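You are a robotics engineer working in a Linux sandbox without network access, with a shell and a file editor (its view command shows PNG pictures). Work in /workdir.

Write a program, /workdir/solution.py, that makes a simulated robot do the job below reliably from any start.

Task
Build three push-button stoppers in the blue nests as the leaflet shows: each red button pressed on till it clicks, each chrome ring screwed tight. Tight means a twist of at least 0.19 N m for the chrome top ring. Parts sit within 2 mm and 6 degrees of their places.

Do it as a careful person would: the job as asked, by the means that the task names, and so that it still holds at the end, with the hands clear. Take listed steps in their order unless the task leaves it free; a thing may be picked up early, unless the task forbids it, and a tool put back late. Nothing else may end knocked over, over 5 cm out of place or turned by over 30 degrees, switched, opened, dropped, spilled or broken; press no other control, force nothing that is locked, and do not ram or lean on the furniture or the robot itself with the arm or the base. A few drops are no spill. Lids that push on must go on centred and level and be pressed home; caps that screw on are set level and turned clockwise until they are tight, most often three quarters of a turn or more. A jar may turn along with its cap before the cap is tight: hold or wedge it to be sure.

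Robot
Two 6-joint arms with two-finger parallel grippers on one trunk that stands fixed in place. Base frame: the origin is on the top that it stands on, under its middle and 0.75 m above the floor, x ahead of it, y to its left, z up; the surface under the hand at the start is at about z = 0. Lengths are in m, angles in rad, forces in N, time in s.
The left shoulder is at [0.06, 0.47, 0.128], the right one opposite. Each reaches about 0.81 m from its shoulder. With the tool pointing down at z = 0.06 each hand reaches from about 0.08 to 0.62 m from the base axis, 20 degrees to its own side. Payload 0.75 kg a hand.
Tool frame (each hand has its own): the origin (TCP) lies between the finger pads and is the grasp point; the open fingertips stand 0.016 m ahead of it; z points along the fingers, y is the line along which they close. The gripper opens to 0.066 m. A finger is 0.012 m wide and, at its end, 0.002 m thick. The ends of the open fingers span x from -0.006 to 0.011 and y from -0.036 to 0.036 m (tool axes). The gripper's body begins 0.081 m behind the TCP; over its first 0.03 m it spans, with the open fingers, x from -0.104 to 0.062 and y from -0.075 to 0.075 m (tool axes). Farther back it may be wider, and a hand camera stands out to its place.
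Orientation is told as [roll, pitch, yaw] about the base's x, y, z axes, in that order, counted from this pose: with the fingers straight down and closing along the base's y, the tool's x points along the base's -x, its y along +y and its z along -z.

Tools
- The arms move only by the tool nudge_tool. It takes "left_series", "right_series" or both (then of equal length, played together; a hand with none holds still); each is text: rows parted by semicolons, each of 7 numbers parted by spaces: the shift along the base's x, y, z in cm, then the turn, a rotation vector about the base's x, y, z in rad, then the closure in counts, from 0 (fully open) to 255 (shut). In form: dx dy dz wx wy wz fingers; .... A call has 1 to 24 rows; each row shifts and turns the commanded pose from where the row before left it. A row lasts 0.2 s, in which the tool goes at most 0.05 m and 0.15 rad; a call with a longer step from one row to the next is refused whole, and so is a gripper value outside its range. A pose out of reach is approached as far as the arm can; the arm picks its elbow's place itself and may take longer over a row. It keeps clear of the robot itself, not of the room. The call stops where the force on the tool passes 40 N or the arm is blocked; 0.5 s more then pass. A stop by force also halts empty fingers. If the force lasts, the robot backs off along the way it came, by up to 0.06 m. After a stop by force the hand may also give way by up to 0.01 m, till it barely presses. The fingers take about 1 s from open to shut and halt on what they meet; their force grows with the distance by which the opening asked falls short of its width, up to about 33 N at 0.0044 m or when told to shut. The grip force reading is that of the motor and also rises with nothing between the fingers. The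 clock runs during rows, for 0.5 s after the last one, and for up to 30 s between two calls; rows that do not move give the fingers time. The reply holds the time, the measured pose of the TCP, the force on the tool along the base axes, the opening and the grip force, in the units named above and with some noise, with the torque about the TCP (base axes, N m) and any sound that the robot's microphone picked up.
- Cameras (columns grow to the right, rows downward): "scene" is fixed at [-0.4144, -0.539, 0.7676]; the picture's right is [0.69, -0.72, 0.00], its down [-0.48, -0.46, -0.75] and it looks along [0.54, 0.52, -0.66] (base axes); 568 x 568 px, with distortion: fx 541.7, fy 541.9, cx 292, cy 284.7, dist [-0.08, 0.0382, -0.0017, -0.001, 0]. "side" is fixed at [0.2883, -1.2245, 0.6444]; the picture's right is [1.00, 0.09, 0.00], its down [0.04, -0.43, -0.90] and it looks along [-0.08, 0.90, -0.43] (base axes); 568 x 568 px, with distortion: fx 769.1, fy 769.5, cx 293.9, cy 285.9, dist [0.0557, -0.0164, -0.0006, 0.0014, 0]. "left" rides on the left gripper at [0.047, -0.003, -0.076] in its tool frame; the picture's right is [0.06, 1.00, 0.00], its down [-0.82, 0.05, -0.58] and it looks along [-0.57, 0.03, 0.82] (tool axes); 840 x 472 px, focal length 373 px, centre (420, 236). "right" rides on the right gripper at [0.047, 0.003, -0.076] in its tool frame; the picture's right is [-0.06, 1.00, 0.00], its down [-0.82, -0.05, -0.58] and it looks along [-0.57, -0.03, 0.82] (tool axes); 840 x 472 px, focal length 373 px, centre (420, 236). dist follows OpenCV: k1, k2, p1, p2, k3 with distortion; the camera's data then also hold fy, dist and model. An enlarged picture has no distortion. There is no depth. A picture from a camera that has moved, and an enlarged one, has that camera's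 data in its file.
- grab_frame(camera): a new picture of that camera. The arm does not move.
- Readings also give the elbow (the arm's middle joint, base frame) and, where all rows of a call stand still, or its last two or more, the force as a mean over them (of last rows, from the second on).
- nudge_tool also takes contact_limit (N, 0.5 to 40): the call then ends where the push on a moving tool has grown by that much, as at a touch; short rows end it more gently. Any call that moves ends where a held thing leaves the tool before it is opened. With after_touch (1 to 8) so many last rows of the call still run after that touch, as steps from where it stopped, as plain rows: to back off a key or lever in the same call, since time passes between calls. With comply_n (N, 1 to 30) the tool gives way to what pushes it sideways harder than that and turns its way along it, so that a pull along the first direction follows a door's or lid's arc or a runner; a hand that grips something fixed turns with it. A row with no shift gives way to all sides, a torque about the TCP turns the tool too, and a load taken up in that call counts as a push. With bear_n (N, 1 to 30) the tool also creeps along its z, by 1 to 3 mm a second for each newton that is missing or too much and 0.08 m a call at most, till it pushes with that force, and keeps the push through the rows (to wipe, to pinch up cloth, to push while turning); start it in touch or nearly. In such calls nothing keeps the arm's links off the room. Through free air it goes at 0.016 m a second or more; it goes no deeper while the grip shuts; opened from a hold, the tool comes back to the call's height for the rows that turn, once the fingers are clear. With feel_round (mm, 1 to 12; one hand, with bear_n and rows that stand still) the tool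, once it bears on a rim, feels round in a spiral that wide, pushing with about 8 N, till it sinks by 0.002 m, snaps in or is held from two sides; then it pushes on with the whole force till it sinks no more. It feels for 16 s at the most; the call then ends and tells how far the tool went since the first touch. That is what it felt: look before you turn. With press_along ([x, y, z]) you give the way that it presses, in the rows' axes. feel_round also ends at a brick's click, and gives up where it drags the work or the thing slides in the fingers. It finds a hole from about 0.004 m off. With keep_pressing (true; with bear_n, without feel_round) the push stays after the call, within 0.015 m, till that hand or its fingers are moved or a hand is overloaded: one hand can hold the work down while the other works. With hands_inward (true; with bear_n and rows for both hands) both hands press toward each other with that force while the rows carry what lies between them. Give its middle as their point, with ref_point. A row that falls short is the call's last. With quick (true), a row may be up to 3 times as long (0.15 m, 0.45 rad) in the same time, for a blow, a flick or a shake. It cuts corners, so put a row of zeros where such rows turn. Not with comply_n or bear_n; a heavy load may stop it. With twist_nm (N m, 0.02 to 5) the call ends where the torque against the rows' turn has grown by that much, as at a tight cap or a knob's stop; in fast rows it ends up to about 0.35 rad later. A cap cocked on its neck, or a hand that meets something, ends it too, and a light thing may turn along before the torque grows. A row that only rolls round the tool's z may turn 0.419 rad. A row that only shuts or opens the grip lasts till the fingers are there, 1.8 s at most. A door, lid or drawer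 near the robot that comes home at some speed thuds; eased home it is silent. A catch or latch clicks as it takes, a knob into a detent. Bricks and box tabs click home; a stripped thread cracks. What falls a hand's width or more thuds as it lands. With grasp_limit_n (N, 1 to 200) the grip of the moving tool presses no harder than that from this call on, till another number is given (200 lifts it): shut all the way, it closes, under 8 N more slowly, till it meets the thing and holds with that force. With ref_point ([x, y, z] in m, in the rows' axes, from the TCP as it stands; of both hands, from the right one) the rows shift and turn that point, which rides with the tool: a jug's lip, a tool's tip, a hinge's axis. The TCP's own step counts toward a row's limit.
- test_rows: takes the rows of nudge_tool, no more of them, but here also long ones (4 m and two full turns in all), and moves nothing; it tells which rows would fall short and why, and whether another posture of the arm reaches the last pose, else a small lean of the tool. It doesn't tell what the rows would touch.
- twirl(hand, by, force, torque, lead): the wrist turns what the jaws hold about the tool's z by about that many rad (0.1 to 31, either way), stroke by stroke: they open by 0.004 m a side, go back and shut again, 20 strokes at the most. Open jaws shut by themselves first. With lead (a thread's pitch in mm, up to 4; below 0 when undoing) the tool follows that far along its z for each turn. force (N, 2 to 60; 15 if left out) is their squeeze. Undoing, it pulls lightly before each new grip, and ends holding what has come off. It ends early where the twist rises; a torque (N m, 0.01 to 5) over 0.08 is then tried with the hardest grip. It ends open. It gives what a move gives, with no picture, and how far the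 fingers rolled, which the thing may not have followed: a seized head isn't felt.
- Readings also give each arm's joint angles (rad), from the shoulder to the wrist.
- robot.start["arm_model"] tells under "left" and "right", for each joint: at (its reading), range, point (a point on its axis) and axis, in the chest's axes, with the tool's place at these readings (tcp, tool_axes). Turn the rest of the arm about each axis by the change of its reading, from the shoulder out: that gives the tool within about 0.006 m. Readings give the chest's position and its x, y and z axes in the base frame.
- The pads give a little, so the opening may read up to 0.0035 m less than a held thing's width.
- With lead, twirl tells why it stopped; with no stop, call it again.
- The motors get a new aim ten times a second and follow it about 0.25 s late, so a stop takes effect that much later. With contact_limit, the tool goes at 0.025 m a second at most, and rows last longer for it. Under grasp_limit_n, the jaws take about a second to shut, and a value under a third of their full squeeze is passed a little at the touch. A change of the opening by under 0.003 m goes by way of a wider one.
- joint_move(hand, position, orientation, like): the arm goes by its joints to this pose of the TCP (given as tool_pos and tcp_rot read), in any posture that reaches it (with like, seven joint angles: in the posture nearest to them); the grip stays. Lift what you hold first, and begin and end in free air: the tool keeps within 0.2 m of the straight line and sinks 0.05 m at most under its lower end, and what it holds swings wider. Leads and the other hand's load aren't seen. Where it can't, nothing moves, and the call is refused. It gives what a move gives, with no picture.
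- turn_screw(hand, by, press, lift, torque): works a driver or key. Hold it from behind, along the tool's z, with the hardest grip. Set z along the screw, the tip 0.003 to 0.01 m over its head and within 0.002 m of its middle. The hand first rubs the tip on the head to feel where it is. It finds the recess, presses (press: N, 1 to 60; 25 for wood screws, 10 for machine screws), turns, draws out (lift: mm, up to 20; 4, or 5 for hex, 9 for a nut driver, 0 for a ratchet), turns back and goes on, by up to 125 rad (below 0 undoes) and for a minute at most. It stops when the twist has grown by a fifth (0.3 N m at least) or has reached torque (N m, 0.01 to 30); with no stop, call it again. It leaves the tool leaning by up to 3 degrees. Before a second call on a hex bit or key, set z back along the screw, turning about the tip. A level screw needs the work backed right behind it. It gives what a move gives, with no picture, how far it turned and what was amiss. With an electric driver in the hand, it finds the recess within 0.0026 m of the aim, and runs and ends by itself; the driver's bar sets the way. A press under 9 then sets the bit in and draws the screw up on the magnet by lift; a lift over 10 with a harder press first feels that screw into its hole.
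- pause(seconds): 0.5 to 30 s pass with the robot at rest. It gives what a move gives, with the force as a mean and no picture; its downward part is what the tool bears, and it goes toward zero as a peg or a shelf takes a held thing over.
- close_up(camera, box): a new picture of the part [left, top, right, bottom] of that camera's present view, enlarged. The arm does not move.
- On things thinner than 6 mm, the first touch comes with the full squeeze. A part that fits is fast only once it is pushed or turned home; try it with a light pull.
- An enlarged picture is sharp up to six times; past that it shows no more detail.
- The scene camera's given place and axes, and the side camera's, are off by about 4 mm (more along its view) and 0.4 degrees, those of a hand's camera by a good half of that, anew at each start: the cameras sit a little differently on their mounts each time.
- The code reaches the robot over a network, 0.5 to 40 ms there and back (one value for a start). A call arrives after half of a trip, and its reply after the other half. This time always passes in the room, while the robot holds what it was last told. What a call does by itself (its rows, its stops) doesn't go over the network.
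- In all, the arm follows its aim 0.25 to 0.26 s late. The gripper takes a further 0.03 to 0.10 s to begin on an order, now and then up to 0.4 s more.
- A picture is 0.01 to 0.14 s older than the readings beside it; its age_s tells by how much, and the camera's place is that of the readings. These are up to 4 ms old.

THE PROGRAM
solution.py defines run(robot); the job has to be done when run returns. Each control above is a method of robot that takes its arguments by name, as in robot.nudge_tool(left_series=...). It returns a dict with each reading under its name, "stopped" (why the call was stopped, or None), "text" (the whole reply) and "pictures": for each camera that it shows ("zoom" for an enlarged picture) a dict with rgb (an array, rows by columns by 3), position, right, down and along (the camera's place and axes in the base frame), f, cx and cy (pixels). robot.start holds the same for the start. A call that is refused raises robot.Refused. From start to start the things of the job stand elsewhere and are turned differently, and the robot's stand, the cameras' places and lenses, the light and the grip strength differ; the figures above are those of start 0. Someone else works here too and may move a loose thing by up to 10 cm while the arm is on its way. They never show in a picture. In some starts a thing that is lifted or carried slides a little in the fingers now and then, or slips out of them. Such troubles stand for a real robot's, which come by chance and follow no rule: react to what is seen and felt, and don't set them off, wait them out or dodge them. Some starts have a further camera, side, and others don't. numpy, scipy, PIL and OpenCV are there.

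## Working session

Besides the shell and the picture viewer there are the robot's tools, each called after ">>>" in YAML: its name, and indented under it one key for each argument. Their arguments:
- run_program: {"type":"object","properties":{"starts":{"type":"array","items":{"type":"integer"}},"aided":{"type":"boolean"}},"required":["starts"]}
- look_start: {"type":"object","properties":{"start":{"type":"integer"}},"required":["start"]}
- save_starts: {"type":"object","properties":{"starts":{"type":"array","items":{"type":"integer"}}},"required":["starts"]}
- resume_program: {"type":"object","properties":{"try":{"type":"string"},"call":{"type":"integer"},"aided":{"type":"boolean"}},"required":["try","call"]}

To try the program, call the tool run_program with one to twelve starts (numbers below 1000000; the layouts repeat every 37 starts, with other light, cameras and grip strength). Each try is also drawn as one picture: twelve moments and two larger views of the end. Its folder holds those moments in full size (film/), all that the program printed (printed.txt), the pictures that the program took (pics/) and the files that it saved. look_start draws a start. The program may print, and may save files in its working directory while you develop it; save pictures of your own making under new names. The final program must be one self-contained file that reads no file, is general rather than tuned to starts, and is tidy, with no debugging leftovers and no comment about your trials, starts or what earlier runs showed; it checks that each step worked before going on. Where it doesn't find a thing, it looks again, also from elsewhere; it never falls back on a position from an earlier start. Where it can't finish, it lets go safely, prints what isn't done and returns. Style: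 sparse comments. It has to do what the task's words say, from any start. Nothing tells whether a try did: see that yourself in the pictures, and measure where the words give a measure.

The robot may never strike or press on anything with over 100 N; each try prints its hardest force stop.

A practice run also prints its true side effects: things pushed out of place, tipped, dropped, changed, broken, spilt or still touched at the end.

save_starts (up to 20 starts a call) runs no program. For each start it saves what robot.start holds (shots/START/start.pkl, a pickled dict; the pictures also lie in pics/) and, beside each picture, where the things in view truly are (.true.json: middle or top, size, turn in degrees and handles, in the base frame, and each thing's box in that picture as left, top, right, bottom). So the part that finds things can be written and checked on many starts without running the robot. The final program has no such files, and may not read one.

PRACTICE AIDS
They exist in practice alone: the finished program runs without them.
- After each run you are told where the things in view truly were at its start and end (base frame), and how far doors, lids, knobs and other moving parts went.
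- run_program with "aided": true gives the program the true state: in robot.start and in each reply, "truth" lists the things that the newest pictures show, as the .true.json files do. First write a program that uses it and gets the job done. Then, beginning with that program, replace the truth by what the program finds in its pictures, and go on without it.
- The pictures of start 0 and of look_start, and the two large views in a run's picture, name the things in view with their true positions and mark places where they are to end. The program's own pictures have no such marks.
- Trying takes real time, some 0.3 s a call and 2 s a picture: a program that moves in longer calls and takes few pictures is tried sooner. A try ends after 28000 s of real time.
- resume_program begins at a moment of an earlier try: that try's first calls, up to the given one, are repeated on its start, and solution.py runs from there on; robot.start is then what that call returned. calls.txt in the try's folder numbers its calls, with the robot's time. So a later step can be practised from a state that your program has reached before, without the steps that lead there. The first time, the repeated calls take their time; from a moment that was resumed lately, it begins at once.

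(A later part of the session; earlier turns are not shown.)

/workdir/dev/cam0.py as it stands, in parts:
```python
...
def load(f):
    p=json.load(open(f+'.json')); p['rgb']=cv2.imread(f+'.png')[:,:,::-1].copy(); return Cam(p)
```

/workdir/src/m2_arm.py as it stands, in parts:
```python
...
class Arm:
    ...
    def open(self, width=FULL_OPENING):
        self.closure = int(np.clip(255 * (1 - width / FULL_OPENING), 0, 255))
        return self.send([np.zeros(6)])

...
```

```bash
cd /workdir; cat src/m6_station.py src/m7_plan.py
```

```text
# ---------------------------------------------------------------- the station

HAND_SPHERES = np.array([[0, 60, -96, 18], [0, -60, -96, 18], [0, 0, -108, 35], [50, 0, -85, 16], [-80, 0, -114, 30],
                         [0, 0, -160, 40], [0, 0, -200, 42]]) * MM
FINGER_SPHERES = np.array([[6, 20, -52, 24], [5, 9, -20, 15], [4, 4, 0, 9], [4, 1, 11, 5]]) * MM


def from_box(points, low, high):
    return np.linalg.norm(np.maximum(np.maximum(low - points, points - high), 0), axis=-1)


def from_rod(points, a, b):
    a, b = np.array(a), np.array(b)
    along = np.clip((points - a) @ (b - a) / ((b - a) @ (b - a)), 0, 1)
    return np.linalg.norm(points - a - along[:, None] * (b - a), axis=1)


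def from_posts(points, posts):
    """Distances to upright cylinders given as (x, y, radius, top)."""
    sideways = np.linalg.norm(points[:, None, :2] - posts[:, :2], axis=2) - posts[:, 2]
    above = points[:, 2:] - posts[:, 3]
    return np.hypot(np.maximum(sideways, 0), np.maximum(above, 0)) + np.minimum(np.maximum(sideways, above), 0)


def kept_above(arm, q, height):
    pose = arm.pose_at(q)
    lifted = arm.solve(raised(pose, height - pose[2, 3])) if pose[2, 3] < height - .002 else None
    return q if lifted is None else lifted


ALONG_LEAFLET = np.arange(-.36, .4, .01)
ROBOT_FEET = np.array([[-.005, 0, .052, .07], [.06, .47, .085, .2], [.06, -.47, .085, .2],
                       [.06, .47, .1, .008], [.06, -.47, .1, .008]])


class Station:
    """Both arms, the fixtures round the jig, and where the loose parts were last seen."""

    def __init__(self, robot):
        self.robot = robot
        self.arms = [Arm(robot, name) for name in SHOULDER]
        self.jig = None
        self.leaflet, self.paper = (-.3, .34), np.zeros(len(ALONG_LEAFLET))
        self.loose, self.places = [], None
        self.cells = np.array([[x, y, .01] for x in np.arange(-.06, .68, .02) for y in np.arange(-.6, .62, .02)])
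        self.unseen = np.ones(len(self.cells), bool)

    def nest(self, index):
        return self.jig @ shift(y=(index - 1) * NEST_PITCH * MM)

    def from_furniture(self, points):
        local = carry(inverse(self.jig), points)
        x, y, z = local.T
        leaflet = np.maximum(from_box(local, [.19, self.leaflet[0], 0], [1, self.leaflet[1], .265]), .868 * (.19 - x) + .497 * z)
        cartons = from_box(np.c_[x, abs(y + .015), z], [.255, .38, 0], [1, .55, .075])
        return np.min([leaflet, cartons, .37 - x, .6 - y, from_rod(points, [0, 0, .04], [-.25, 0, .7]) - .03], axis=0)

    def note_leaflet(self, view):
        """Narrows down where the leaflet stands, from where its foot hides the mat."""
        points = carry(self.jig, [[.2, y, .018] for y in ALONG_LEAFLET])
        uv = view.project(points)[None]
        seen = sample(view.clear, uv)[0] * (np.linalg.norm(points - view.eye, axis=1) < .6)
        inside = ((ALONG_LEAFLET - carry(inverse(self.jig), view.eye)[1]) * (ALONG_LEAFLET - .03) > 0)
        self.paper += seen * (sample(view.colours['steel'], uv)[0] * inside - sample(view.colours['mat'], uv)[0])
        score = np.convolve(np.clip(self.paper, -1, 1), np.ones(43), 'same')
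        likely = ALONG_LEAFLET[(score > score.max() - 1.5) & (abs(ALONG_LEAFLET - .02) < .11)]
        if len(likely):
            self.leaflet = likely[0] - .215, likely[-1] + .215

    def fixed_posts(self):
        nests = [[*carry(self.nest(k), [x, 0, 0])[:2], radius, top] for k in range(3)
                 for x, radius, top in ((0, .028, .078), (-.031, .012, .047))]
        return np.vstack([ROBOT_FEET, nests])

    def posts(self, away_from=None):
        """What stands on the table, leaving out the thing at a given point."""
        parts = [[*part.middle[:2], part.kind.radius, part.top] for part in self.loose]
        posts = np.vstack([self.fixed_posts(), *parts])
        return posts if away_from is None else posts[np.linalg.norm(posts[:, :2] - away_from[:2], axis=1) > .008]

    def clearance(self, arm, q, opening, posts):
        """Smallest gap between the hand and anything round it."""
        fingers = [(FINGER_SPHERES + [0, opening / 2, 0, 0]) * [1, side, 1, 1] for side in (-1, 1)]
        spheres = np.vstack([HAND_SPHERES, *fingers])
        points = carry(arm.pose_at(q), spheres[:, :3])
        elbow = carry(shift(*SHOULDER[arm.name]) @ turn(z=q[0]) @ turn(y=q[1]), [0, 0, .3])
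        gaps = np.min([self.from_furniture(points), from_posts(points, posts).min(1),
                       from_rod(points, SHOULDER[arm.name], elbow) - .03], axis=0) - spheres[:, 3]
        over_table = (points[:, 2] - spheres[:, 3])[:len(HAND_SPHERES)]
        return min(gaps.min(), over_table.min(), self.from_furniture(elbow[None])[0] - .03)

    def allows(self, arm, pose, margin=.015):
        q = arm.solve(pose)
        return q is not None and self.clearance(arm, q, FULL_OPENING, self.posts()) > margin

    def travel(self, arm, goal, rest=2):
        """Goes through free air, drawn in toward the shoulder where the direct way is tight."""
        target = arm.solve(goal)
        if target is None:
            raise Failed(f'the {arm.name} arm cannot reach that far')
        drawn_in = joints_for(arm.name, tool_pose(SHOULDER[arm.name] + [.28, 0, .06]))
        first, last = (np.r_[q[0], drawn_in[1:5], q[5]] for q in (arm.q, target))
        best = -np.inf, None
        for stops in ([target], [last, target], [first, target], [first, last, target]):
            path, here = [], arm.q
            for q in stops:
                length = np.linalg.norm(forward(arm.name, q)[:3, 3] - forward(arm.name, here)[:3, 3])
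                turning = max(abs(q - here).max(), abs(q[0] - q[5] - here[0] + here[5]))
                path += list(np.linspace(here, q, int(max(length / .036, turning / .125)) + 2)[1:])
                here = q
            path = [kept_above(arm, q, min(arm.pose[2, 3], goal[2, 3])) for q in path]
            gaps = [1] if self.jig is None else [self.clearance(arm, q, arm.width, self.posts()) for q in [arm.q] + path]
            score = min(gaps) - min(gaps[0], gaps[-1], .025)
            if score > best[0]:
                best = score, path
            if score > -.002:
                break
        reply = arm.follow(best[1], rest)
        if reply['stopped'] or np.linalg.norm(step_between(arm.pose, goal)[:3]) > .04:
            raise Failed(f'the {arm.name} arm was stopped on its way: {reply["stopped"]}')

    def park(self, arm):
        home = tool_pose(SHOULDER[arm.name] * [1, .97, 1] + [.22, 0, .1])
        if np.linalg.norm(step_between(arm.pose, home)[:3]) > .03:
            self.travel(arm, home, rest=0)

    def call_in(self, arm):
        for other in self.arms:
            if other is not arm:
                self.park(other)

    def calibrate(self):
        calibration = None
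        for arm in self.arms:
            self.call_in(arm)
            side = np.sign(SHOULDER[arm.name][1])
            for x, y in ((.28, .21), (.24, .14), (.33, .26), (.2, .26), (.33, .14)):
                self.travel(arm, tool_pose([x, side * y, .26], -side * np.pi / 2, .26))
                view = arm.look()
                guess = find_jig(view)
                if guess is not None:
                    trial = calibration or Calibration(self.arms, guess)
                    if trial.add(view, guess):
                        calibration, self.jig = trial, trial.jig
                        break
            else:
                raise Failed('the jig was not found')
            good = 0
            for yaw, lean, gap in ((0, 0, .25), (1.3, .3, .25), (2.7, -.25, .21), (1.5, 0, .2), (0, .6, .3),
                                   (-1.4, 0, .2), (-2.7, -.1, .2), (-.8, .3, .22)):
                for index in (1, 1 + side):
                    point = carry(self.nest(index), [0, 0, NEST_TOP])
                    pose = tool_pose(point, heading(point - SHOULDER[arm.name]) + yaw, lean)
                    pose = pose @ shift(.28 * gap - .047, 0, .076 - .96 * gap)
                    if self.allows(arm, pose):
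                        self.travel(arm, pose)
                        view = arm.look()
                        good += calibration.add(view, align_jig(view, self.jig))
                        self.jig = calibration.jig
                        if good > 2:
                            self.note_leaflet(view)
                        break
            if good < 4:
                raise Failed(f'the {arm.name} camera could not be calibrated on the jig')

    def in_sight(self, camera):
        """Which table cells a camera shows closely enough, past the open fingers."""
        local = carry(inverse(camera), self.cells)
        u, v = (local[:, :2] / np.maximum(local[:, 2:], .01)).T
        past_fingers = (v < -.27 + .15 * np.maximum(abs(u) - .4, 0)) | (abs(u) < .2 + .3 * (v + .1))
        return (abs(u) < .85) & (v > -.55) & (v < .25) & past_fingers & (np.linalg.norm(local, axis=1) < .47)

    def lookouts(self, arm):
        for bearing in np.radians(np.arange(-110, 41, 25)) * np.sign(SHOULDER[arm.name][1]):
            for radius in (.2, .3, .4, .48):
                point = carry(shift(*SHOULDER[arm.name]) @ turn(z=bearing), [radius, 0, .1])
                for yaw in (-2.8, -1.9, -1, 0, 1, 1.9, 2.8):
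                    for lean in (0, .3):
                        pose = tool_pose(point, bearing + yaw, lean)
                        if self.allows(arm, pose, .04):
                            yield pose

    def survey(self, done):
        """Looks over the table, always where most is still unseen, until the condition holds."""
        wanted = (self.from_furniture(self.cells) > .01) & (from_posts(self.cells, ROBOT_FEET).min(1) > 0)
        wanted &= np.min([np.linalg.norm(self.cells[:, :2] - point[:2], axis=1) for point in SHOULDER.values()], 0) < .66
        options = [(arm, pose, self.in_sight(pose @ arm.mount) & wanted) for arm in self.arms for pose in self.lookouts(arm)]
        active = self.arms[-1]

        def worth(option):
            arm, pose, cells = option
            effort = 4 + abs(arm.solve(pose) - arm.q).max() + 2 * (arm is not active)
            return (cells & self.unseen).sum() / effort

        while not done():
            active, pose, cells = max(options, key=worth)
            if (cells & self.unseen).sum() < 4:
                return False
            self.call_in(active)
            self.travel(active, pose)
            self.observe(active.look())
            self.unseen &= ~cells
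        return True

    def floor(self, point):
        """Height of the table or of the plate that lies on it."""
        x, y, _ = carry(inverse(self.jig), point)
        if abs(x + .008) < .05 and abs(y) < .135:
            return .008
        return .006 if abs(x - .037) < .025 and abs(abs(y) - .28) < .1 else 0

    def observe(self, view):
        """Notes the loose parts that a picture shows and returns them."""
        if self.places is None:
            places = np.array(np.meshgrid(np.arange(-.1, .72, .002), np.arange(-.66, .68, .002), 0)).reshape(3, -1).T
            self.places = places[(self.from_furniture(places) > .004) & (from_posts(places, self.fixed_posts()[2:] * [1, 1, .8, 1]).min(1) > .004)]
        seen = []
        for kind in (GASKET, BUTTON, BODY, RING, VALVE, SPRING):
            found = []
            for rest in kind.rests:
                for score, guess in likely_places(view, kind, rest, self.places):
                    if self.from_furniture(np.linspace(guess[:3, 3], view.eye, 12)).min() <= 0:
                        continue
                    height = self.floor(guess[:3, 3]) if rest[2, 3] < .03 else 0
                    guess[:3, 3] += (view.eye - guess[:3, 3]) * height / view.eye[2]
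                    fit = locate(view, kind, guess)
                    if fit.support > .45 and score * fit.support > .36 and looks_right(view, kind, fit.pose):
                        found.append(Part(kind, fit.pose, score * fit.support))
            for part in sorted(found, key=lambda part: -part.quality):
                if all(sample(view.clear, view.project(part.middle[None])[None])[0] > .5 or kind is not other.kind for other in seen):
                    if kind is BODY:
                        part.pose = turned_to_lug(view, part.pose)
                    if part.pose is not None:
                        seen.append(self.remember(part))
                        for piece in kind.pieces:
                            view.blank(view.clear, carry(part.pose, piece), 2)
        view.update()
        return seen

    def remember(self, part):
        for known in self.loose:
            if distance(known.middle, part.middle) < max(known.kind.radius, part.kind.radius, .016):
                if known.kind is part.kind or part.quality > known.quality:
                    known.kind, known.pose, known.quality = part.kind, part.pose, max(part.quality, known.quality)
                return known
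        self.loose.append(part)
        return part

    def stock(self, kind):
        return [part for part in self.loose if part.kind is kind]


# ---------------------------------------------------------------- choosing grasps

YAWS = np.radians(np.arange(0, 360, 15))
CARRY_HEIGHT = .088


def standing(pose):
    return abs(pose[2, 2]) > .9


def yaws_across(pose):
    """Tool headings at which the fingers close across a part's axis."""
    return YAWS if standing(pose) else heading(pose[:, 2]) + np.array([0, np.pi])


def lowest_tip(tool):
    return carry(tool, FINGERTIPS)[:, 2].min()


def lowest_point(kind, pose):
    return carry(pose, np.vstack([*kind.pieces, [0, 0, 0]]))[:, 2].min()


def gape(kind):
    return min(kind.width + .03, FULL_OPENING)


def grasp_pose(part, yaw, lean):
    kind = part.kind
    height = kind.height / 2 if kind is SPRING and not standing(part.pose) else kind.grip
    pose = tool_pose(carry(part.pose, [0, 0, height]), yaw, lean) @ shift(*-PAD)
    floor = lowest_point(kind, part.pose)
    return pose if floor > .025 else raised(pose, max(floor + .001 - lowest_tip(pose), 0))


def hover_pose(grasp):
    """Back along the fingers, so that the part stays in the middle of the picture."""
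    return grasp @ shift(z=-min((.115 - grasp[2, 3]) / -grasp[2, 2], .12))


def carry_pose(tool, kind, held):
    return raised(tool, CARRY_HEIGHT - min(lowest_tip(tool), lowest_point(kind, tool @ held)))


def held_upright(kind, held):
    """Gaskets and springs are the same either way up."""
    flip = kind in (GASKET, SPRING) and held[2, 2] > 0
    return held @ shift(z=kind.height) @ turn(y=np.pi) if flip else held


def put_pose(kind, held, target, yaw):
    """The tool pose that holds a part at the target; the lug of a standing body settles the heading."""
    tilt = np.arctan2(target[:2, 2] @ [np.cos(yaw), np.sin(yaw)], target[2, 2])
    pose = tool_pose([0, 0, 0], yaw, np.arctan2(-held[0, 2], -held[2, 2]) - tilt)
    if kind is BODY and standing(target):
        pose = turn(z=heading(target[:, 0]) - heading((pose @ held)[:, 0])) @ pose
    return shift(*target[:3, 3] - carry(pose, held[:3, 3])) @ pose


def stop_short(kind, put, rim):
    return raised(put, max(rim + .002 - lowest_tip(put), 0))


@dataclass
class Way:
    cost: float = np.inf
    arm: Arm = None
    yaw: float = 0
    lean: float = 0
    put_yaw: float = 0
    target: np.ndarray = None


class Planner:
    def __init__(self, station):
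        self.station = station

    def strain(self, arm, low, high, opening, posts):
        """How awkward it is to work at a pose and to come to it from above."""
        q, above = arm.solve(low), [arm.solve(pose) for pose in high]
        if q is None or any(joints is None for joints in above):
            return np.inf
        gap = self.station.clearance(arm, q, opening, posts)
        if gap < .001 or any(self.station.clearance(arm, joints, opening, posts) < .006 for joints in above):
            return np.inf
        stretch = min(joints[2] for joints in [q, *above])
        return (4 * ramp(stretch, 1.2, .5) + 3 * ramp(gap, .012, 0) + ramp(gap, .03, 0) + 2 * ramp(q[2], 2.5, 2.95)
                + 2 * ramp(abs(q[5]), 2.4, 2.9) + .15 * abs(q[5]) + 2 * ramp(q[4], .5, .1) + 3 * np.arccos(min(-low[2, 2], 1)))

    def grasps(self, part):
        kind, posts, found = part.kind, self.station.posts(part.middle), []
        leans = (0, .25, -.25, .5, -.5) if part.pose[2, 2] > .9 else (0, .3, -.3, .65, -.65, .8, -.8, .9, -.9)
        for arm in self.station.arms:
            for lean in leans:
                for yaw in yaws_across(part.pose):
                    askew = abs(np.sin(yaw - heading(part.pose[:, 0]))) if kind is BODY and standing(part.pose) else 0
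                    if askew < .72:
                        grasp = grasp_pose(part, yaw, lean)
                        held = held_upright(kind, inverse(grasp) @ part.pose)
                        cost = askew + self.strain(arm, grasp, [hover_pose(grasp), carry_pose(grasp, kind, held)], gape(kind), posts)
                        cost += sum(4 for way in part.tried if way.arm is arm and abs(wrapped(way.yaw - yaw)) < .6)
                        if cost < np.inf:
                            found.append((Way(cost, arm, yaw, lean), held))
        return sorted(found, key=lambda option: option[0].cost)

    def put(self, arm, kind, held, target, rim):
        """Cost and heading of the easiest way to set a held part down."""
        posts, best = self.station.posts(target[:3, 3]), (np.inf, 0)
        for yaw in [0] if kind is BODY and standing(target) else yaws_across(target):
            pose = put_pose(kind, held, target, yaw)
            if pose[2, 2] < -.55:
                pose = stop_short(kind, pose, rim)
                best = min(best, (self.strain(arm, pose, [carry_pose(pose, kind, held)], kind.width + .01, posts), yaw))
        return best

    def direct(self, kind, grasps, target, rim):
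        best, puts = Way(), {}
        for way, held in grasps:
            if way.cost >= best.cost:
                break
            key = way.arm, *held[:3, 0 if kind is BODY else 2].round(2)
            if key not in puts:
                puts[key] = self.put(way.arm, kind, held, target, rim)
            cost, yaw = puts[key]
            if way.cost + cost < best.cost:
                best = Way(way.cost + cost, way.arm, way.yaw, way.lean, yaw, target)
        return best

    def free_spots(self, part, goal):
        """Bare places on the mat, a few for each arm, from which the goal is easy to serve."""
        station = self.station
        cells, spots = station.cells, []
        room = np.minimum(from_posts(cells * [1, 1, 0], station.posts(part.middle)).min(1), station.from_furniture(cells) - .04)
        bare = [max(station.floor(cell + .04 * np.array([x, y, 0])) for x in (-1, 0, 1) for y in (-1, 0, 1)) == 0 for cell in cells]
        cells, room = cells[bare & (room > .05) & (cells[:, 0] > .1)], room[bare & (room > .05) & (cells[:, 0] > .1)]
        reach = [np.linalg.norm(cells[:, :2] - point[:2], axis=1) for point in SHOULDER.values()]
        for bother in (np.maximum(*reach), abs(reach[0] - .38), abs(reach[1] - .38)):
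            score = bother + .2 * np.linalg.norm(cells - goal[:3, 3], axis=1) - np.minimum(room, .09)
            for _ in range(2):
                spots.append(cells[score.argmin()] * [1, 1, 0])
                score[np.linalg.norm(cells - spots[-1], axis=1) < .08] += 1
        return spots

    def route(self, part, goal, stopovers=1):
        """The first leg of the easiest way to the goal, with the cost of the whole."""
        kind, grasps = part.kind, self.grasps(part)
        best = self.direct(kind, grasps, goal, kind.rim)
        if best.cost < 7 or not stopovers:
            return best
        for spot in self.free_spots(part, goal):
            target = shift(*spot) @ turn(z=np.pi)
            first = self.direct(kind, grasps, target, -.001)
            if first.cost + 1 < best.cost:
                part.pose, pose, part.tried, tried = target, part.pose, [], part.tried
                first.cost += self.route(part, goal, stopovers - 1).cost + 1
                part.pose, part.tried = pose, tried
                best = min(best, first, key=lambda way: way.cost)
        return best
```

```bash
cd /workdir; cat src/t_asm.py src/dev_log.py dev/build.sh dev/off.py dev/lg.py
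```

```text
PAD = np.array([.002, 0, .012])
SEAT = {VALVE: .008, GASKET: .037, BODY: .012, SPRING: .044, BUTTON: .060, RING: .046}
ENTRY = {VALVE: .032, GASKET: .070, BODY: .070, SPRING: .070, BUTTON: .070, RING: .082}
YAWS = np.radians(np.arange(-180, 180, 15))

def grasp_pose(kind, pose, yaw, lean):
    point = carry(pose, [0, 0, kind.grip[1] + FINGERTIP - PAD[2]])
    return tool_pose(point, yaw, lean) @ shift(*-PAD * [kind is not RING, 1, 1])

def gape(kind): return min(FULL_OPENING, kind.grip[0] + .03)

def hover_height(kind): return .088 + max(kind.grip[1], 0) + FINGERTIP

def at_height(pose, z): return raised(pose, z - pose[2, 3])

def strain(S, arm, pose, top, opening, posts):
    q, high = arm.solve(pose), arm.solve(at_height(pose, top))
    if q is None or high is None: return np.inf
    gap = S.clearance(arm, q, opening, posts)
    if gap < .001 or S.clearance(arm, high, opening, posts) < .008: return np.inf
    return 4 * ramp(-high[2], -1.2, -.5) + 3 * ramp(-gap, -.012, 0) + 2 * ramp(abs(q[5]), 2.4, 2.9) + .15 * abs(q[5]) + 2 * ramp(q[2], 2.5, 2.95)

def plan(S, part, target):
    kind, best = part.kind, (np.inf, None)
    near, far = S.posts(part.middle), S.posts(target[:3, 3])
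    for arm in S.arms:
        for lean in (0, .25, -.25, .5, -.5):
            picks = [strain(S, arm, grasp_pose(kind, part.pose, y, lean), hover_height(kind), gape(kind), near) for y in YAWS]
            if kind is BODY:
                lug = heading(part.pose[:, 0])
                for y, c in zip(YAWS, picks):
                    off = abs(wrapped(y + np.pi - lug))
                    if c < np.inf and abs(np.sin(off)) < .72:
                        y2 = y + heading(target[:, 0]) - lug
                        c += 4 * abs(lean) + abs(np.sin(off)) + (off > 2) + strain(S, arm, grasp_pose(kind, target, y2, lean), hover_height(kind), FULL_OPENING, far)
                        if c < best[0]: best = c, (arm, y, y2, lean)
            elif min(picks) < np.inf:
                puts = [strain(S, arm, grasp_pose(kind, target, y, lean), hover_height(kind), kind.grip[0] + .01, far) for y in YAWS]
                c = min(picks) + min(puts) + (12 if kind is RING else 4) * abs(lean)
                if c < best[0]: best = c, (arm, YAWS[np.argmin(picks)], YAWS[np.argmin(puts)], lean)
    return best

def nearest(seen, kind, point, reach):
    c = [p for p in seen if p.kind is kind and distance(p.middle, point) < reach]
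    return min(c, key=lambda p: distance(p.middle, point), default=None)

def pick(S, part, arm, yaw, lean):
    kind = part.kind
    S.call_in(arm)
    arm.closure = int(255 * (1 - gape(kind) / FULL_OPENING))
    S.travel(arm, at_height(grasp_pose(kind, part.pose, yaw, lean), hover_height(kind)))
    for k in range(2):
        v = arm.look(); note('hover', kind=kind.name)
        p = nearest(S.observe(v), kind, part.middle, .02)
        if p is None:
            if k: break
            S.loose.remove(part); return None
        goal = grasp_pose(kind, p.pose, yaw, lean); pose = p.pose
        low = at_height(goal, p.top + .008 + FINGERTIP)
        if k == 0: arm.move(low)
    arm.steer(raised(goal, (low[2, 3] - goal[2, 3]) * .7), PAD)
    arm.steer(raised(goal, .004), PAD)
    arm.steer(goal, PAD)
    miss = carry(goal, PAD) - carry(arm.pose, PAD)
    before = arm.pose
    r = arm.open(0)
    held = inverse(arm.pose) @ pose
    note('grip', kind=kind.name, held=held, miss=miss, width=arm.width, tool=arm.pose, before=before)
    arm.look(); note('gripped', kind=kind.name, held=held)
    S.loose.remove(part)
    arm.move(raised(arm.pose, .015), .005, rest=0)
    arm.move(at_height(arm.pose, hover_height(kind)))
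    arm.look(); note('inhand', kind=kind.name, held=held)
    print(kind.name, arm.name[0], 'lean', lean, 'miss', (miss * 1e3).round(1), 'w', arm.width, end=' ')
    if arm.width < kind.grip[0] - .005:
        arm.open(); print('lost'); return None
    held[1, 3] -= (carry(held, [0, 0, kind.grip[1] + .004]))[1]
    return held

def put(S, kind, arm, held, target, yaw, lean, index):
    foot = held[:3, 3]
    goal = grasp_pose(kind, target, yaw, lean)
    if kind is BODY: goal = turn(z=wrapped(heading(target[:, 0]) - heading((goal @ held)[:, 0]))) @ goal
    goal = shift(*target[:3, 3] - carry(goal, foot)) @ goal
    hover = at_height(goal, hover_height(kind))
    back = np.array([-np.cos(yaw), -np.sin(yaw), 0]) * (.02 + kind.radius)
    try:
        S.travel(arm, shift(*back) @ hover); arm.look(); note('aside', kind=kind.name, held=held, index=index)
        arm.move(hover)
    except Failed: S.travel(arm, hover)
    arm.look(); note('over', kind=kind.name, held=held, index=index)
    z = lambda: carry(arm.pose, foot)[2]
    go = lambda h: arm.steer(raised(goal, h - target[2, 3]), foot)
    for h in (.011, .006, .002):
        if ENTRY[kind] + h < z() - .002: go(ENTRY[kind] + h)
    miss = target[:3, 3] - carry(arm.pose, foot)
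    arm.look(); note('entry', kind=kind.name, held=held, index=index)
    end = SEAT[kind] - {VALVE: .003, BODY: .004, BUTTON: .006, RING: .008}.get(kind, 0)
    zs = []; over = 0
    for h in np.linspace(ENTRY[kind], end, int((ENTRY[kind] - end) / .006) + 2)[1:]:
        r = go(h); zs.append(round(z() * 1e3, 1)); note('down', h=h, z=z(), f=r[arm.name + '_contact_force'])
        over = z() - h
        if over > .003: break
    print('at', (miss[:2] * 1e3).round(1), 'z', zs[-3:], end=' ')
    arm.look(); note('seated', kind=kind.name, held=held, index=index)
    if kind is BUTTON:
        for n in (10, 20, 30):
            r = arm.send([np.zeros(6)] * 5, bear_n=n, press_along=[0, 0, -1]); note('press', n=n, z=z()); print(n, round(z() * 1e3, 1), 'click' in r['text'], end=' ')
            if 'click' in r['text']: break
    if kind is RING and lean == 0:
        for k in range(3):
            r = arm.read(S.robot.twirl(hand=arm.name, by=12, force=20, torque=.25, lead=2)); note('twirl', z=z()); print(round(z() * 1e3, 1), r['text'][:0], end=' ')
            if r['stopped'] or 'tight' in r['text'] or 'rose' in r['text']: break
    arm.open(kind.grip[0] + .008)
    arm.move(raised(arm.pose, .02), .007, rest=0)
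    arm.closure = 0
    arm.move(at_height(goal, .115))
    arm.look(); note('after', kind=kind.name, index=index)
    print()

def run(robot):
    S = Station(robot)
    S.calibrate()
    S.survey(lambda: all(sum(p.quality > .5 for p in S.stock(k)) >= 3 for k in KINDS))
    for kind in KINDS:
        todo = [0, 1, 2]
        for attempt in range(7):
            if not todo: break
            if len(S.stock(kind)) < len(todo):
                S.unseen[:] = True; S.survey(lambda: len(S.stock(kind)) >= len(todo))
            parts = sorted(sorted(S.stock(kind), key=lambda p: -p.quality)[:len(todo)], key=lambda p: p.middle[1])
            if not parts: break
            part, index = parts[0], todo[0]
            target = S.nest(index) @ shift(z=SEAT[kind]) @ turn(z=np.pi)
            cost, way = plan(S, part, target)
            if way is None: print('no plan', kind.name, part.middle.round(2), index); S.loose.remove(part); todo.pop(0); continue
            arm, y1, y2, lean = way
            held = pick(S, part, arm, y1, lean)
            if held is None: continue
            put(S, kind, arm, held, target, y2, lean, index); todo.pop(0)
    for arm in S.arms: S.park(arm)


# ---- dev harness
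import pickle, traceback
LOG = []
class Spy:
    def __init__(s, r):
        s.r = r; s.start = r.start; s.Refused = r.Refused; s.rec('start', {}, r.start); s.n = 0; s.truth = r.start.get('truth')
    def rec(s, name, kw, r):
        LOG.append((name, kw, {k: v for k, v in r.items() if k != 'pictures'}))
    def __getattr__(s, name):
        def call(**kw):
            r = getattr(s.r, name)(**kw); s.rec(name, kw, r); s.n += 1; s.truth = r.get('truth', s.truth); return r
        return call
def note(tag, **kw): LOG.append(('note', tag, kw))
_look = Arm.look
def look(self):
    v = _look(self); v.n = self.robot.n; note('view', n=v.n, h=self.name, q=v.q, w=v.opening, offset=self.offset.copy(), mount=self.mount.copy()); return v
Arm.look = look
_calibrate = Station.calibrate
def calibrate(self):
    _calibrate(self); note('cal', jig=self.jig, arms={a.name: (a.offset, a.mount, a.base) for a in self.arms})
Station.calibrate = calibrate
_run = run
def run(robot):
    try: _run(Spy(robot))
    except Exception: print(traceback.format_exc()[-700:])
    finally: pickle.dump(LOG, open('log.pkl', 'wb'))
#!/bin/bash
# build.sh [extra files...] -> solution.py
cd /workdir; cat src/m[0-9]*.py "$@" > solution.py; python3 -c "import ast;ast.parse(open('solution.py').read())"; wc -l solution.py
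# offline helpers: load modules and stored pictures
import sys,pickle,glob,json,os
import numpy as np, cv2
np.set_printoptions(precision=1,suppress=True,linewidth=200)
for f in sorted(glob.glob('/workdir/src/m[0-9]*.py')): exec(compile(open(f).read(),f,'exec'))
def pic(f):
    p=json.load(open(f[:-4]+'.json')); p['rgb']=cv2.imread(f)[:,:,::-1].copy(); return p
class Fake:
    def __init__(s,run):
        s.log=pickle.load(open(run+'/log.pkl','rb')); s.start=dict(s.log[0][2]); s.run=run
        s.start['pictures']={h:pic(f'{run}/pics/000_{h}.png') for h in SHOULDER}
    def frames(s):
        fs=[f for f in sorted(glob.glob(s.run+'/pics/*.png')) if '/000_' not in f]
        ii=[i for i,l in enumerate(s.log) if l[0]=='grab_frame']
        return list(zip(fs,ii))
def mkview(arm,f,w=.066):
    p=pic(f); return View(arm,p,joints_for(arm.name,camera_pose(p)@inverse(arm.stated_mount)),w)
def draw(view,items,crop=None,k=1,g=.7):
    im=(255*(np.clip(view.image,0,255)/255)**g).astype(np.uint8)[:,:,::-1].copy()
    im=cv2.resize(im,None,fx=k,fy=k,interpolation=cv2.INTER_CUBIC)
    for outline,pose,col in items:
        for P,n,a,b in outline(view,pose):
            for u in view.project(carry(pose,P))*k:
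                if 0<=u[0]<im.shape[1] and 0<=u[1]<im.shape[0]: im[int(u[1]),int(u[0])]=col
    if crop is not None:
        l,t,r,b=[int(c*k) for c in crop]; im=cv2.copyMakeBorder(im,900,900,900,900,0)[t+900:b+900,l+900:r+900]
    return im
def sheet(ims,cols,f='/workdir/v/m.png'):
    h=max(i.shape[0] for i in ims); w=max(i.shape[1] for i in ims)
    W=np.zeros((h*((len(ims)+cols-1)//cols),w*cols,3),np.uint8)
    for i,im in enumerate(ims): W[h*(i//cols):h*(i//cols)+im.shape[0],w*(i%cols):w*(i%cols)+im.shape[1]]=im
    cv2.imwrite(f,W)
class Run:
    """replays views of a logged run"""
    def __init__(s,name):
        s.F=F=Fake('/workdir/runs/'+name); s.log=F.log; s.S=S=Station(F); s.name=name
        cal=[l[2] for l in s.log if l[:2]==('note','cal')]
        if cal:
            S.jig=cal[0]['jig']
            for a in S.arms:
                c=cal[0]['arms'][a.name]; a.offset,a.mount=c[:2]
                if len(c)>2: a.base=c[2]
        s.arms={a.name:a for a in S.arms}; s.truth={}
        s.views=[]
        for i,l in enumerate(s.log):
            if l[:2]==('note','view'):
                tags={}
                for m in s.log[i+1:]:
                    if m[0]!='note' or m[1]=='view': break
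                    tags[m[1]]=m[2]
                s.views.append(dict(l[2],i=i,tags=tags))
            elif l[0]!='note':
                for o in l[2].get('truth') or []: s.truth.setdefault(tuple(o['centre']),o)
        fs=sorted([f for f in glob.glob(F.run+'/pics/*.png') if '/000_' not in f and f.endswith(('left.png','right.png'))],key=lambda f:int(os.path.basename(f).split('_')[0]))
        for d,f in zip(s.views,fs): d['f']=f; assert d['h'] in f
        if len(fs)!=len(s.views): print('views',len(s.views),'files',len(fs))
    def view(s,d):
        if isinstance(d,int): d=[v for v in s.views if v['n']==d][0]
        a=s.arms[d['h']]; v=View(a,pic(d['f']),d['q'],d['w']); v.n=d['n']; return v
def kind_of(o): return [k for k in KINDS if o['name'].endswith(k.name) and (k is not RING or 'spring' not in o['name'])][0]
RUNS=['012_start41','012_start12','012_start51','012_start18']
def episodes(R):
    """groups views by grip: list of dict tag->view record"""
    out=[]
    for d in R.views:
        for t,x in d['tags'].items():
            if t=='gripped': out.append({'kind':[k for k in KINDS if k.name==x['kind']][0]})
            if out and t in('gripped','inhand','aside','over','entry','seated','after'): out[-1][t]=d; out[-1].update({k:v for k,v in x.items() if k in('held','index')})
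    return out

def recal(R):
    S=R.S; end=[i for i,l in enumerate(R.log) if l[:2]==('note','cal')][0]; C=None; first=set()
    for a in S.arms: a.offset,a.mount,a.base=np.zeros(6),a.stated_mount,np.zeros(3)
    for d in R.views:
        if d['i']>end: break
        v=R.view(d)
        if d['h'] not in first:
            g=find_jig(v)
            if g is None: continue
            T=C or Calibration(S.arms,g)
            if T.add(v,g): C=T; first.add(d['h'])
        else: C.add(v,align_jig(v,C.jig))
    S.jig=C.jig; R.C=C; return C
import sys,pickle,numpy as np
np.set_printoptions(precision=4,suppress=True,linewidth=200)
log=pickle.load(open('/workdir/runs/'+sys.argv[1]+'/log.pkl','rb')); a,b=int(sys.argv[2]),int(sys.argv[3]); full=len(sys.argv)>4
n=-1
for l in log:
    if l[0]!='note': n+=1
    if a<=n<=b:
        if l[0]=='note':
            if l[1]!='view': print('    note',l[1],{k:(np.round(v,4) if not isinstance(v,str) else v) for k,v in l[2].items() if not(isinstance(v,np.ndarray) and v.ndim==2)})
        elif l[0]!='grab_frame':
            r=l[2]; h='left' if 'left_series' in l[1] or l[1].get('hand')=='left' else 'right'
            kw={k:(v if not k.endswith('series') else f'{v.count(";")+1}r '+str(np.array([[float(x) for x in q.split()] for q in v.split(';')])[:,:3].sum(0).round(2))+' c'+v.split()[-1]) for k,v in l[1].items()}
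            print(n,l[0][:5],kw,r['time_s'],r[h+'_tool_pos'],'F',r[h+'_contact_force'],'w',r[h+'_grip_width'],r['stopped'] or '')
            extra=[t for t in r['text'].split('\n') if not t.startswith(('left_','right_','time_s','chest'))]
            if full and extra: print('      ',' | '.join(extra)[:900])
```

View /workdir/start0/pics/000_scene.png

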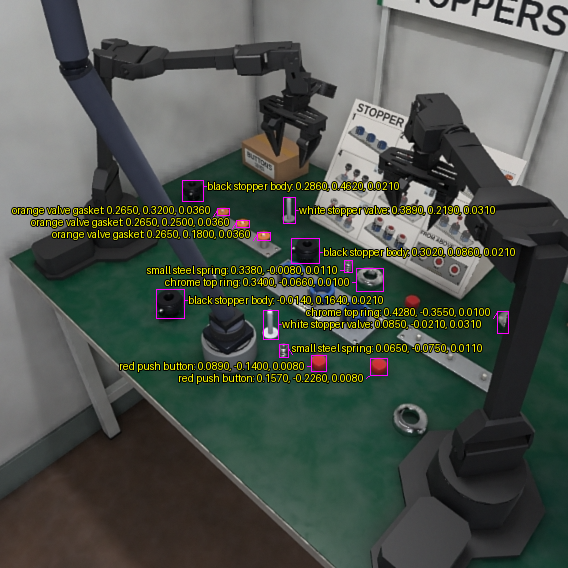

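```bash
cd /workdir; ls runs/013_start0 runs/013_start0/film | head -40; ls v | head -80; python3 - <<'E'
import pickle
log=pickle.load(open('runs/013_start0/log.pkl','rb'))
for i,l in enumerate(log):
    if l[0]=='twirl': print(i,l[1]); print(l[2]['text']); print()
print(log[0][2].keys())
E
```

```text
runs/013_start0:
calls.txt
film
film.png
log.pkl
pics
printed.txt
solution.py

runs/013_start0/film:
00_0s.png
01_28s.png
02_60s.png
03_107s.png
04_149s.png
05_193s.png
06_247s.png
07_306s.png
08_380s.png
09_529s.png
10_653s.png
11_795s.png
m.png
895 {'hand': 'right', 'by': 12, 'force': 20, 'torque': 0.25, 'lead': 2}
time_s: 794.4
left_tool_pos: [0.2759, 0.4548, 0.2281]
left_tcp_rot: [-0.005, -0.007, -0.002]
left_contact_force: [0.1, -0.9, 0.8]
left_ft_torque: [-0.03, 0.01, -0.01]
left_grip_width: 0.0657
left_gripper_force: 0.2
left_joint angles: [0.066, -0.478, 0.0, 2.028, 0.005, 1.585, 0.063]
left_elbow: [-0.0251, 0.4751, 0.4188]
right_tool_pos: [0.2272, -0.1218, 0.0659]
right_tcp_rot: [-0.03, -0.052, -1.958]
right_contact_force: [-4.0, -6.9, -2.2]
right_ft_torque: [0.29, -0.1, -0.05]
right_grip_width: 0.0659
right_gripper_force: 0.1
right_joint angles: [1.11, 0.248, 0.0, 1.805, 0.028, 1.143, 3.058]
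right_elbow: [0.1172, -0.3498, 0.4046]
chest position: [0.0, 0.0001, 0.1279]
chest axes: [[1.0, 0.0, 0.0], [0.0, 1.0, 0.0], [0.0, 0.0, 1.0]]
stopped: the force on the tool changed by as much as was asked; the commanded pose is now the measured one
fingers rolled: 2.094
strokes: 2

dict_keys(['stopped', 'text', 'time_s', 'left_tool_pos', 'left_tcp_rot', 'left_contact_force', 'left_ft_torque', 'left_grip_width', 'left_gripper_force', 'left_joint angles', 'left_elbow', 'right_tool_pos', 'right_tcp_rot', 'right_contact_force', 'right_ft_torque', 'right_grip_width', 'right_gripper_force', 'right_joint angles', 'right_elbow', 'chest position', 'chest axes', 'truth', 'arm_model'])
```

```bash
cd /workdir; ls pics | head; ls runs/002_start0/pics runs/003_start0/pics | head -60; cat runs/013_start0/printed.txt | head -40
```

```text
runs/002_start0/pics:
000_left.json
000_left.png
000_right.json
000_right.png
000_scene.json
000_scene.png
000_side.json
000_side.png
001_zoom.json
001_zoom.png
002_zoom.json
002_zoom.png
003_zoom.json
003_zoom.png
004_zoom.json
004_zoom.png
005_zoom.json
005_zoom.png
006_zoom.json
006_zoom.png

runs/003_start0/pics:
000_left.json
000_left.png
000_right.json
000_right.png
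000_scene.json
000_scene.png
000_side.json
000_side.png
002_zoom.json
002_zoom.png
003_zoom.json
003_zoom.png
004_zoom.json
004_zoom.png
005_zoom.json
005_zoom.png
006_zoom.json
006_zoom.png
007_zoom.json
007_zoom.png
008_zoom.json
008_zoom.png
valve r lean 0 miss [-0.1 -0.5  0.2] w 0.0082 at [-0.2 -0.4] z [np.float64(16.0), np.float64(10.0), np.float64(9.2)] 
valve l lean -0.25 miss [-0.9 -0.2  0.3] w 0.0085 at [0.4 2.4] z [np.float64(16.9), np.float64(11.3), np.float64(11.1)] 
valve l lean 0 miss [-0.3 -0.6  0.2] w 0.0089 at [-0.3  0.5] z [np.float64(16.0), np.float64(10.7), np.float64(10.3)] 
gasket l lean -0.25 miss [ 0.1 -0.6  0.2] w 0.0273 at [ 0.1 -0.6] z [np.float64(49.3), np.float64(40.0), np.float64(39.3)] 
gasket l lean 0 miss [-0.3 -0.1  0.2] w 0.0284 at [1.2 0.2] z [np.float64(47.4), np.float64(42.7), np.float64(38.2)] 
gasket l lean 0 miss [-0.3  0.3 -0.6] w 0.0277 at [0.  0.4] z [np.float64(47.4), np.float64(43.0), np.float64(37.6)] 
spring r lean 0 miss [ 0.  -0.1  0. ] w 0.0154 at [ 0.8 -1.2] z [np.float64(54.5), np.float64(49.1), np.float64(44.5)] 
spring r lean 0 miss [-0.1 -0.3 -0.7] w 0.0153 at [-0.4 -0.3] z [np.float64(54.0), np.float64(49.8), np.float64(43.9)] 
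spring l lean 0.25 miss [ 0.7 -0.2  0.1] w 0.0156 at [-0.1  0.4] z [np.float64(54.4), np.float64(49.3), np.float64(44.1)] 
button r lean 0 miss [-0.1  0.2 -0.3] w 0.0269 at [-0.2  0.2] z [np.float64(64.6), np.float64(61.6), np.float64(61.1)] 10 61.1 False 20 60.5 False 30 54.9 False 
button r lean 0 miss [-0.4  0.1 -0.2] w 0.0269 at [-0.3 -0. ] z [np.float64(64.0), np.float64(62.4)] 10 62.2 False 20 62.5 False 30 57.9 False 
button r lean 0.25 miss [0.2 0.7 0.2] w 0.027 at [-0.5  0.3] z [np.float64(64.7), np.float64(62.6)] 10 61.6 False 20 61.8 False 30 58.4 False 
ring r lean 0 miss [-0.9  0.1 -0.2] w 0.0557 at [0.6 1.3] z [np.float64(48.6), np.float64(43.9), np.float64(37.9)] 43.1   line 1017, in run
    try: _run(Spy(robot))
         ~~~~^^^^^^^^^^^^
  File "solution.py", line 990, in run
    put(S, kind, arm, held, target, y2, lean, index); todo.pop(0)
    ~~~^^^^^^^^^^^^^^^^^^^^^^^^^^^^^^^^^^^^^^^^^^^^^
  File "solution.py", line 965, in put
    arm.move(raised(arm.pose, .02), .007, rest=0)
    ~~~~~~~~^^^^^^^^^^^^^^^^^^^^^^^^^^^^^^^^^^^^^
  File "solution.py", line 198, in move
    return self.follow(self.line(self.pose, goal, stride), rest, **options)
                       ~~~~~~~~~^^^^^^^^^^^^^^^^^^^^^^^^^
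  File "solution.py", line 194, in line
    raise Failed(f'the {self.name} arm cannot reach that far')
<run_path>.Failed: the right arm cannot reach that far
```

View /workdir/runs/013_start0/film.png

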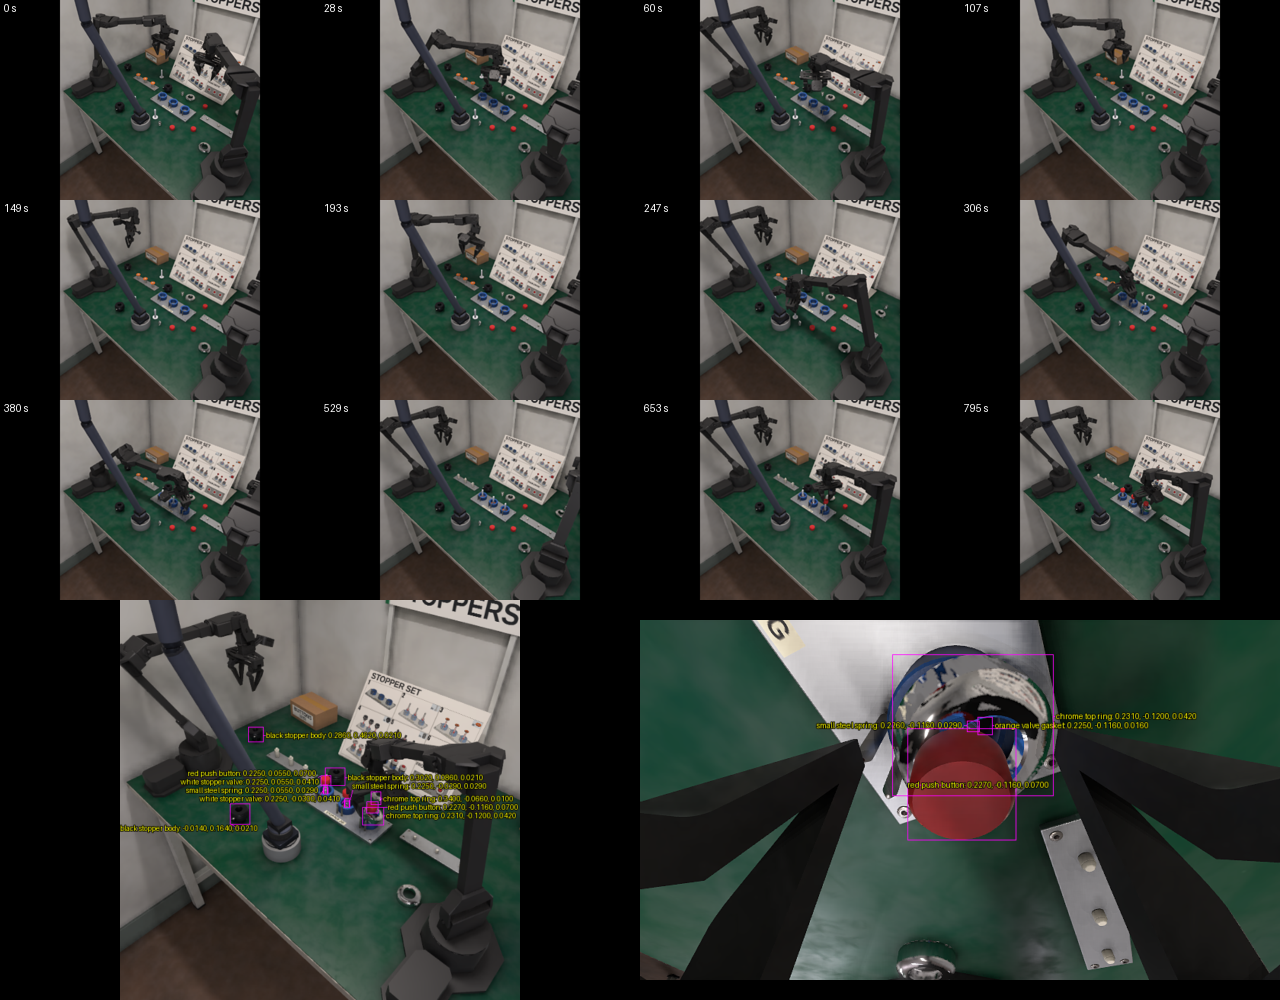

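```bash
cd /workdir; for r in 1 2 51; do echo == $r; grep -E "^(ring|button|body|spring)" runs/013_start$r/printed.txt | sed 's/np.float64//g' | cut -c1-200; done; python3 dev/mont.py 2>&1 | tail -3; cat dev/mont.py
```

```text
== 1
spring r lean 0 miss [ 0.9  0.2 -0.2] w 0.0154 at [0.3 0.4] z [(54.1), (49.2), (44.3)] 
spring r lean 0 miss [-0.3  0.   0.1] w 0.0154 at [ 0.4 -0.3] z [(54.6), (49.8), (43.3)] 
button r lean 0 miss [-0.4  0.3 -1. ] w 0.0272 at [2.5 2.6] z [(65.8), (62.6)] 10 62.4 False 20 59.5 False 30 45.2 False 
button r lean 0 miss [-1.1  1.7 -0.5] w 0.0265 at [-0.2  0. ] z [(64.8), (62.6)] 10 62.5 False 20 62.1 False 30 55.0 False 
button l lean 0 miss [-0.8 -0.7  0.3] w 0.0272 at [ 0.8 -0.4] z [(64.7), (63.1)] 10 63.1 False 20 59.7 False 30 47.3 False 
ring r lean 0 miss [ 0.2  0.6 -0.3] w 0.0554 at [-1.7 -1.6] z [(49.1), (44.0), (37.4)] 29.2   line 1017, in run
== 2
spring r lean 0 miss [-0.2 -0.1  0.1] w 0.0154 at [-0.5  1.4] z [(55.1), (49.7), (43.2)] 
spring r lean 0.25 miss [-0.4 -0.1  0.4] w 0.0155 at [-1.3 -2.5] z [(73.8)] 
spring l lean 0 miss [ 0.2 -0.  -0.1] w 0.0157 at [ 1.  -1.4] z [(73.1)] 
button r lean 0 miss [-1.2 -0.6  0. ] w 0.0269 at [0.  0.9] z [(67.1), (61.9), (61.9)] 10 61.7 False 20 59.6 False 30 38.2 False 
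button r lean 0.25 miss [1.8 0.3 0.1] w 0.0266 at [-0.6 -0.2] z [(64.5), (62.3), (62.2)] 10 62.2 False 20 62.1 False 30 57.7 False 
button r lean 0.5 miss [ 0.3  0.3 -0.1] w 0.0271 at [ 0.1 -0.1] z [(64.6), (62.1), (62.1)] 10 62.1 False 20 61.6 False 30 46.1 False 
ring r lean 0 miss [-0.2 -0.2  0.3] w 0.0555 at [ 0.5 -1.2] z [(48.3), (42.7), (38.4)] 20.3   line 1017, in run
== 51
body l lean 0 miss [-0.2  0.8 -0.2] w 0.0526 at [2.5 0.1] z [(23.7), (19.6), (17.0)] 
body l lean 0 miss [  1.6   0.2 -30.3] w 0.0 lost
body l lean 0 miss [  1.5   0.7 -30.2] w 0.0 lost
body l lean 0 miss [  0.5   0.3 -29.2] w 0.0003 lost
body l lean 0 miss [  1.3   1.4 -30.2] w 0.0 lost
body l lean 0 miss [  2.1   0.3 -30.2] w 0.0 lost
body l lean 0 miss [  1.   -0.4 -30.6] w 0.0 lost
spring r lean -0.25 miss [ 0.1  0.7 -0.5] w 0.0156 at [1.7 0.8] z [(71.3)] 
spring r lean 0.5 miss [ 0.4 -0.4 -0.8] w 0.0154 at [-2.1  0.3] z [(53.2), (49.0), (44.1)] 
spring l lean 0.5 miss [ 0.  -0.3 -0.4] w 0.0152 at [0.1 0.3] z [(53.9), (49.0), (44.2)] 
button r lean 0 miss [ 0.7 -0.1 -0.6] w 0.027 at [0.1 0. ] z [(65.0), (62.6)] 10 62.3 False 20 61.9 False 30 55.3 False 
button r lean -0.5 miss [-1.4  0.7 -0.5] w 0.0265 at [-0.  -1.8] z [(67.6), (63.2)] 10 62.2 False 20 62.4 False 30 61.8 False 
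button l lean 0.25 miss [-0.9 -0.2 -0.4] w 0.0266 at [-0.2 -0.4] z [(64.5), (62.2), (62.1)] 10 61.6 False 20 61.3 False 30 58.6 False 
ring r lean 0 miss [0.4 0.2 0. ] w 0.0554 at [0.5 0.1] z [(60.1), (56.4), (55.8)] 80.4   line 1017, in run
    cols=int(sys.argv[1]); k=float(sys.argv[2]); g=float(sys.argv[3]); fs=sys.argv[4:]
             ~~~~~~~~^^^
IndexError: list index out of range
import sys,cv2,numpy as np
# mont.py cols scale gamma files...
cols=int(sys.argv[1]); k=float(sys.argv[2]); g=float(sys.argv[3]); fs=sys.argv[4:]
ims=[]
for f in fs:
    im=cv2.imread(f); im=(255*(im/255.)**g).astype(np.uint8); im=cv2.resize(im,None,fx=k,fy=k,interpolation=cv2.INTER_AREA)
    cv2.putText(im,f.split('/')[-1][:-4],(3,12),0,.45,(0,255,255)); ims.append(im)
h=max(i.shape[0] for i in ims); w=max(i.shape[1] for i in ims)
W=np.zeros((h*((len(ims)+cols-1)//cols),w*cols,3),np.uint8)
for i,im in enumerate(ims): W[h*(i//cols):h*(i//cols)+im.shape[0],w*(i%cols):w*(i%cols)+im.shape[1]]=im
cv2.imwrite('/workdir/v/m.png',W)
```

```bash
cd /workdir; python3 - <<'E'
import cv2,glob,numpy as np
fs=sorted(glob.glob('runs/003_start0/pics/*zoom.png'))+sorted(glob.glob('runs/002_start0/pics/*zoom.png'))
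ims=[cv2.resize(cv2.imread(f),(320,320)) for f in fs]
print(fs)
while len(ims)%5: ims.append(ims[0]*0)
cv2.imwrite('v/m.png',np.vstack([np.hstack(ims[i:i+5]) for i in range(0,len(ims),5)]))
E
```

```text
['runs/003_start0/pics/002_zoom.png', 'runs/003_start0/pics/003_zoom.png', 'runs/003_start0/pics/004_zoom.png', 'runs/003_start0/pics/005_zoom.png', 'runs/003_start0/pics/006_zoom.png', 'runs/003_start0/pics/007_zoom.png', 'runs/003_start0/pics/008_zoom.png', 'runs/002_start0/pics/001_zoom.png', 'runs/002_start0/pics/002_zoom.png', 'runs/002_start0/pics/003_zoom.png', 'runs/002_start0/pics/004_zoom.png', 'runs/002_start0/pics/005_zoom.png', 'runs/002_start0/pics/006_zoom.png']
```

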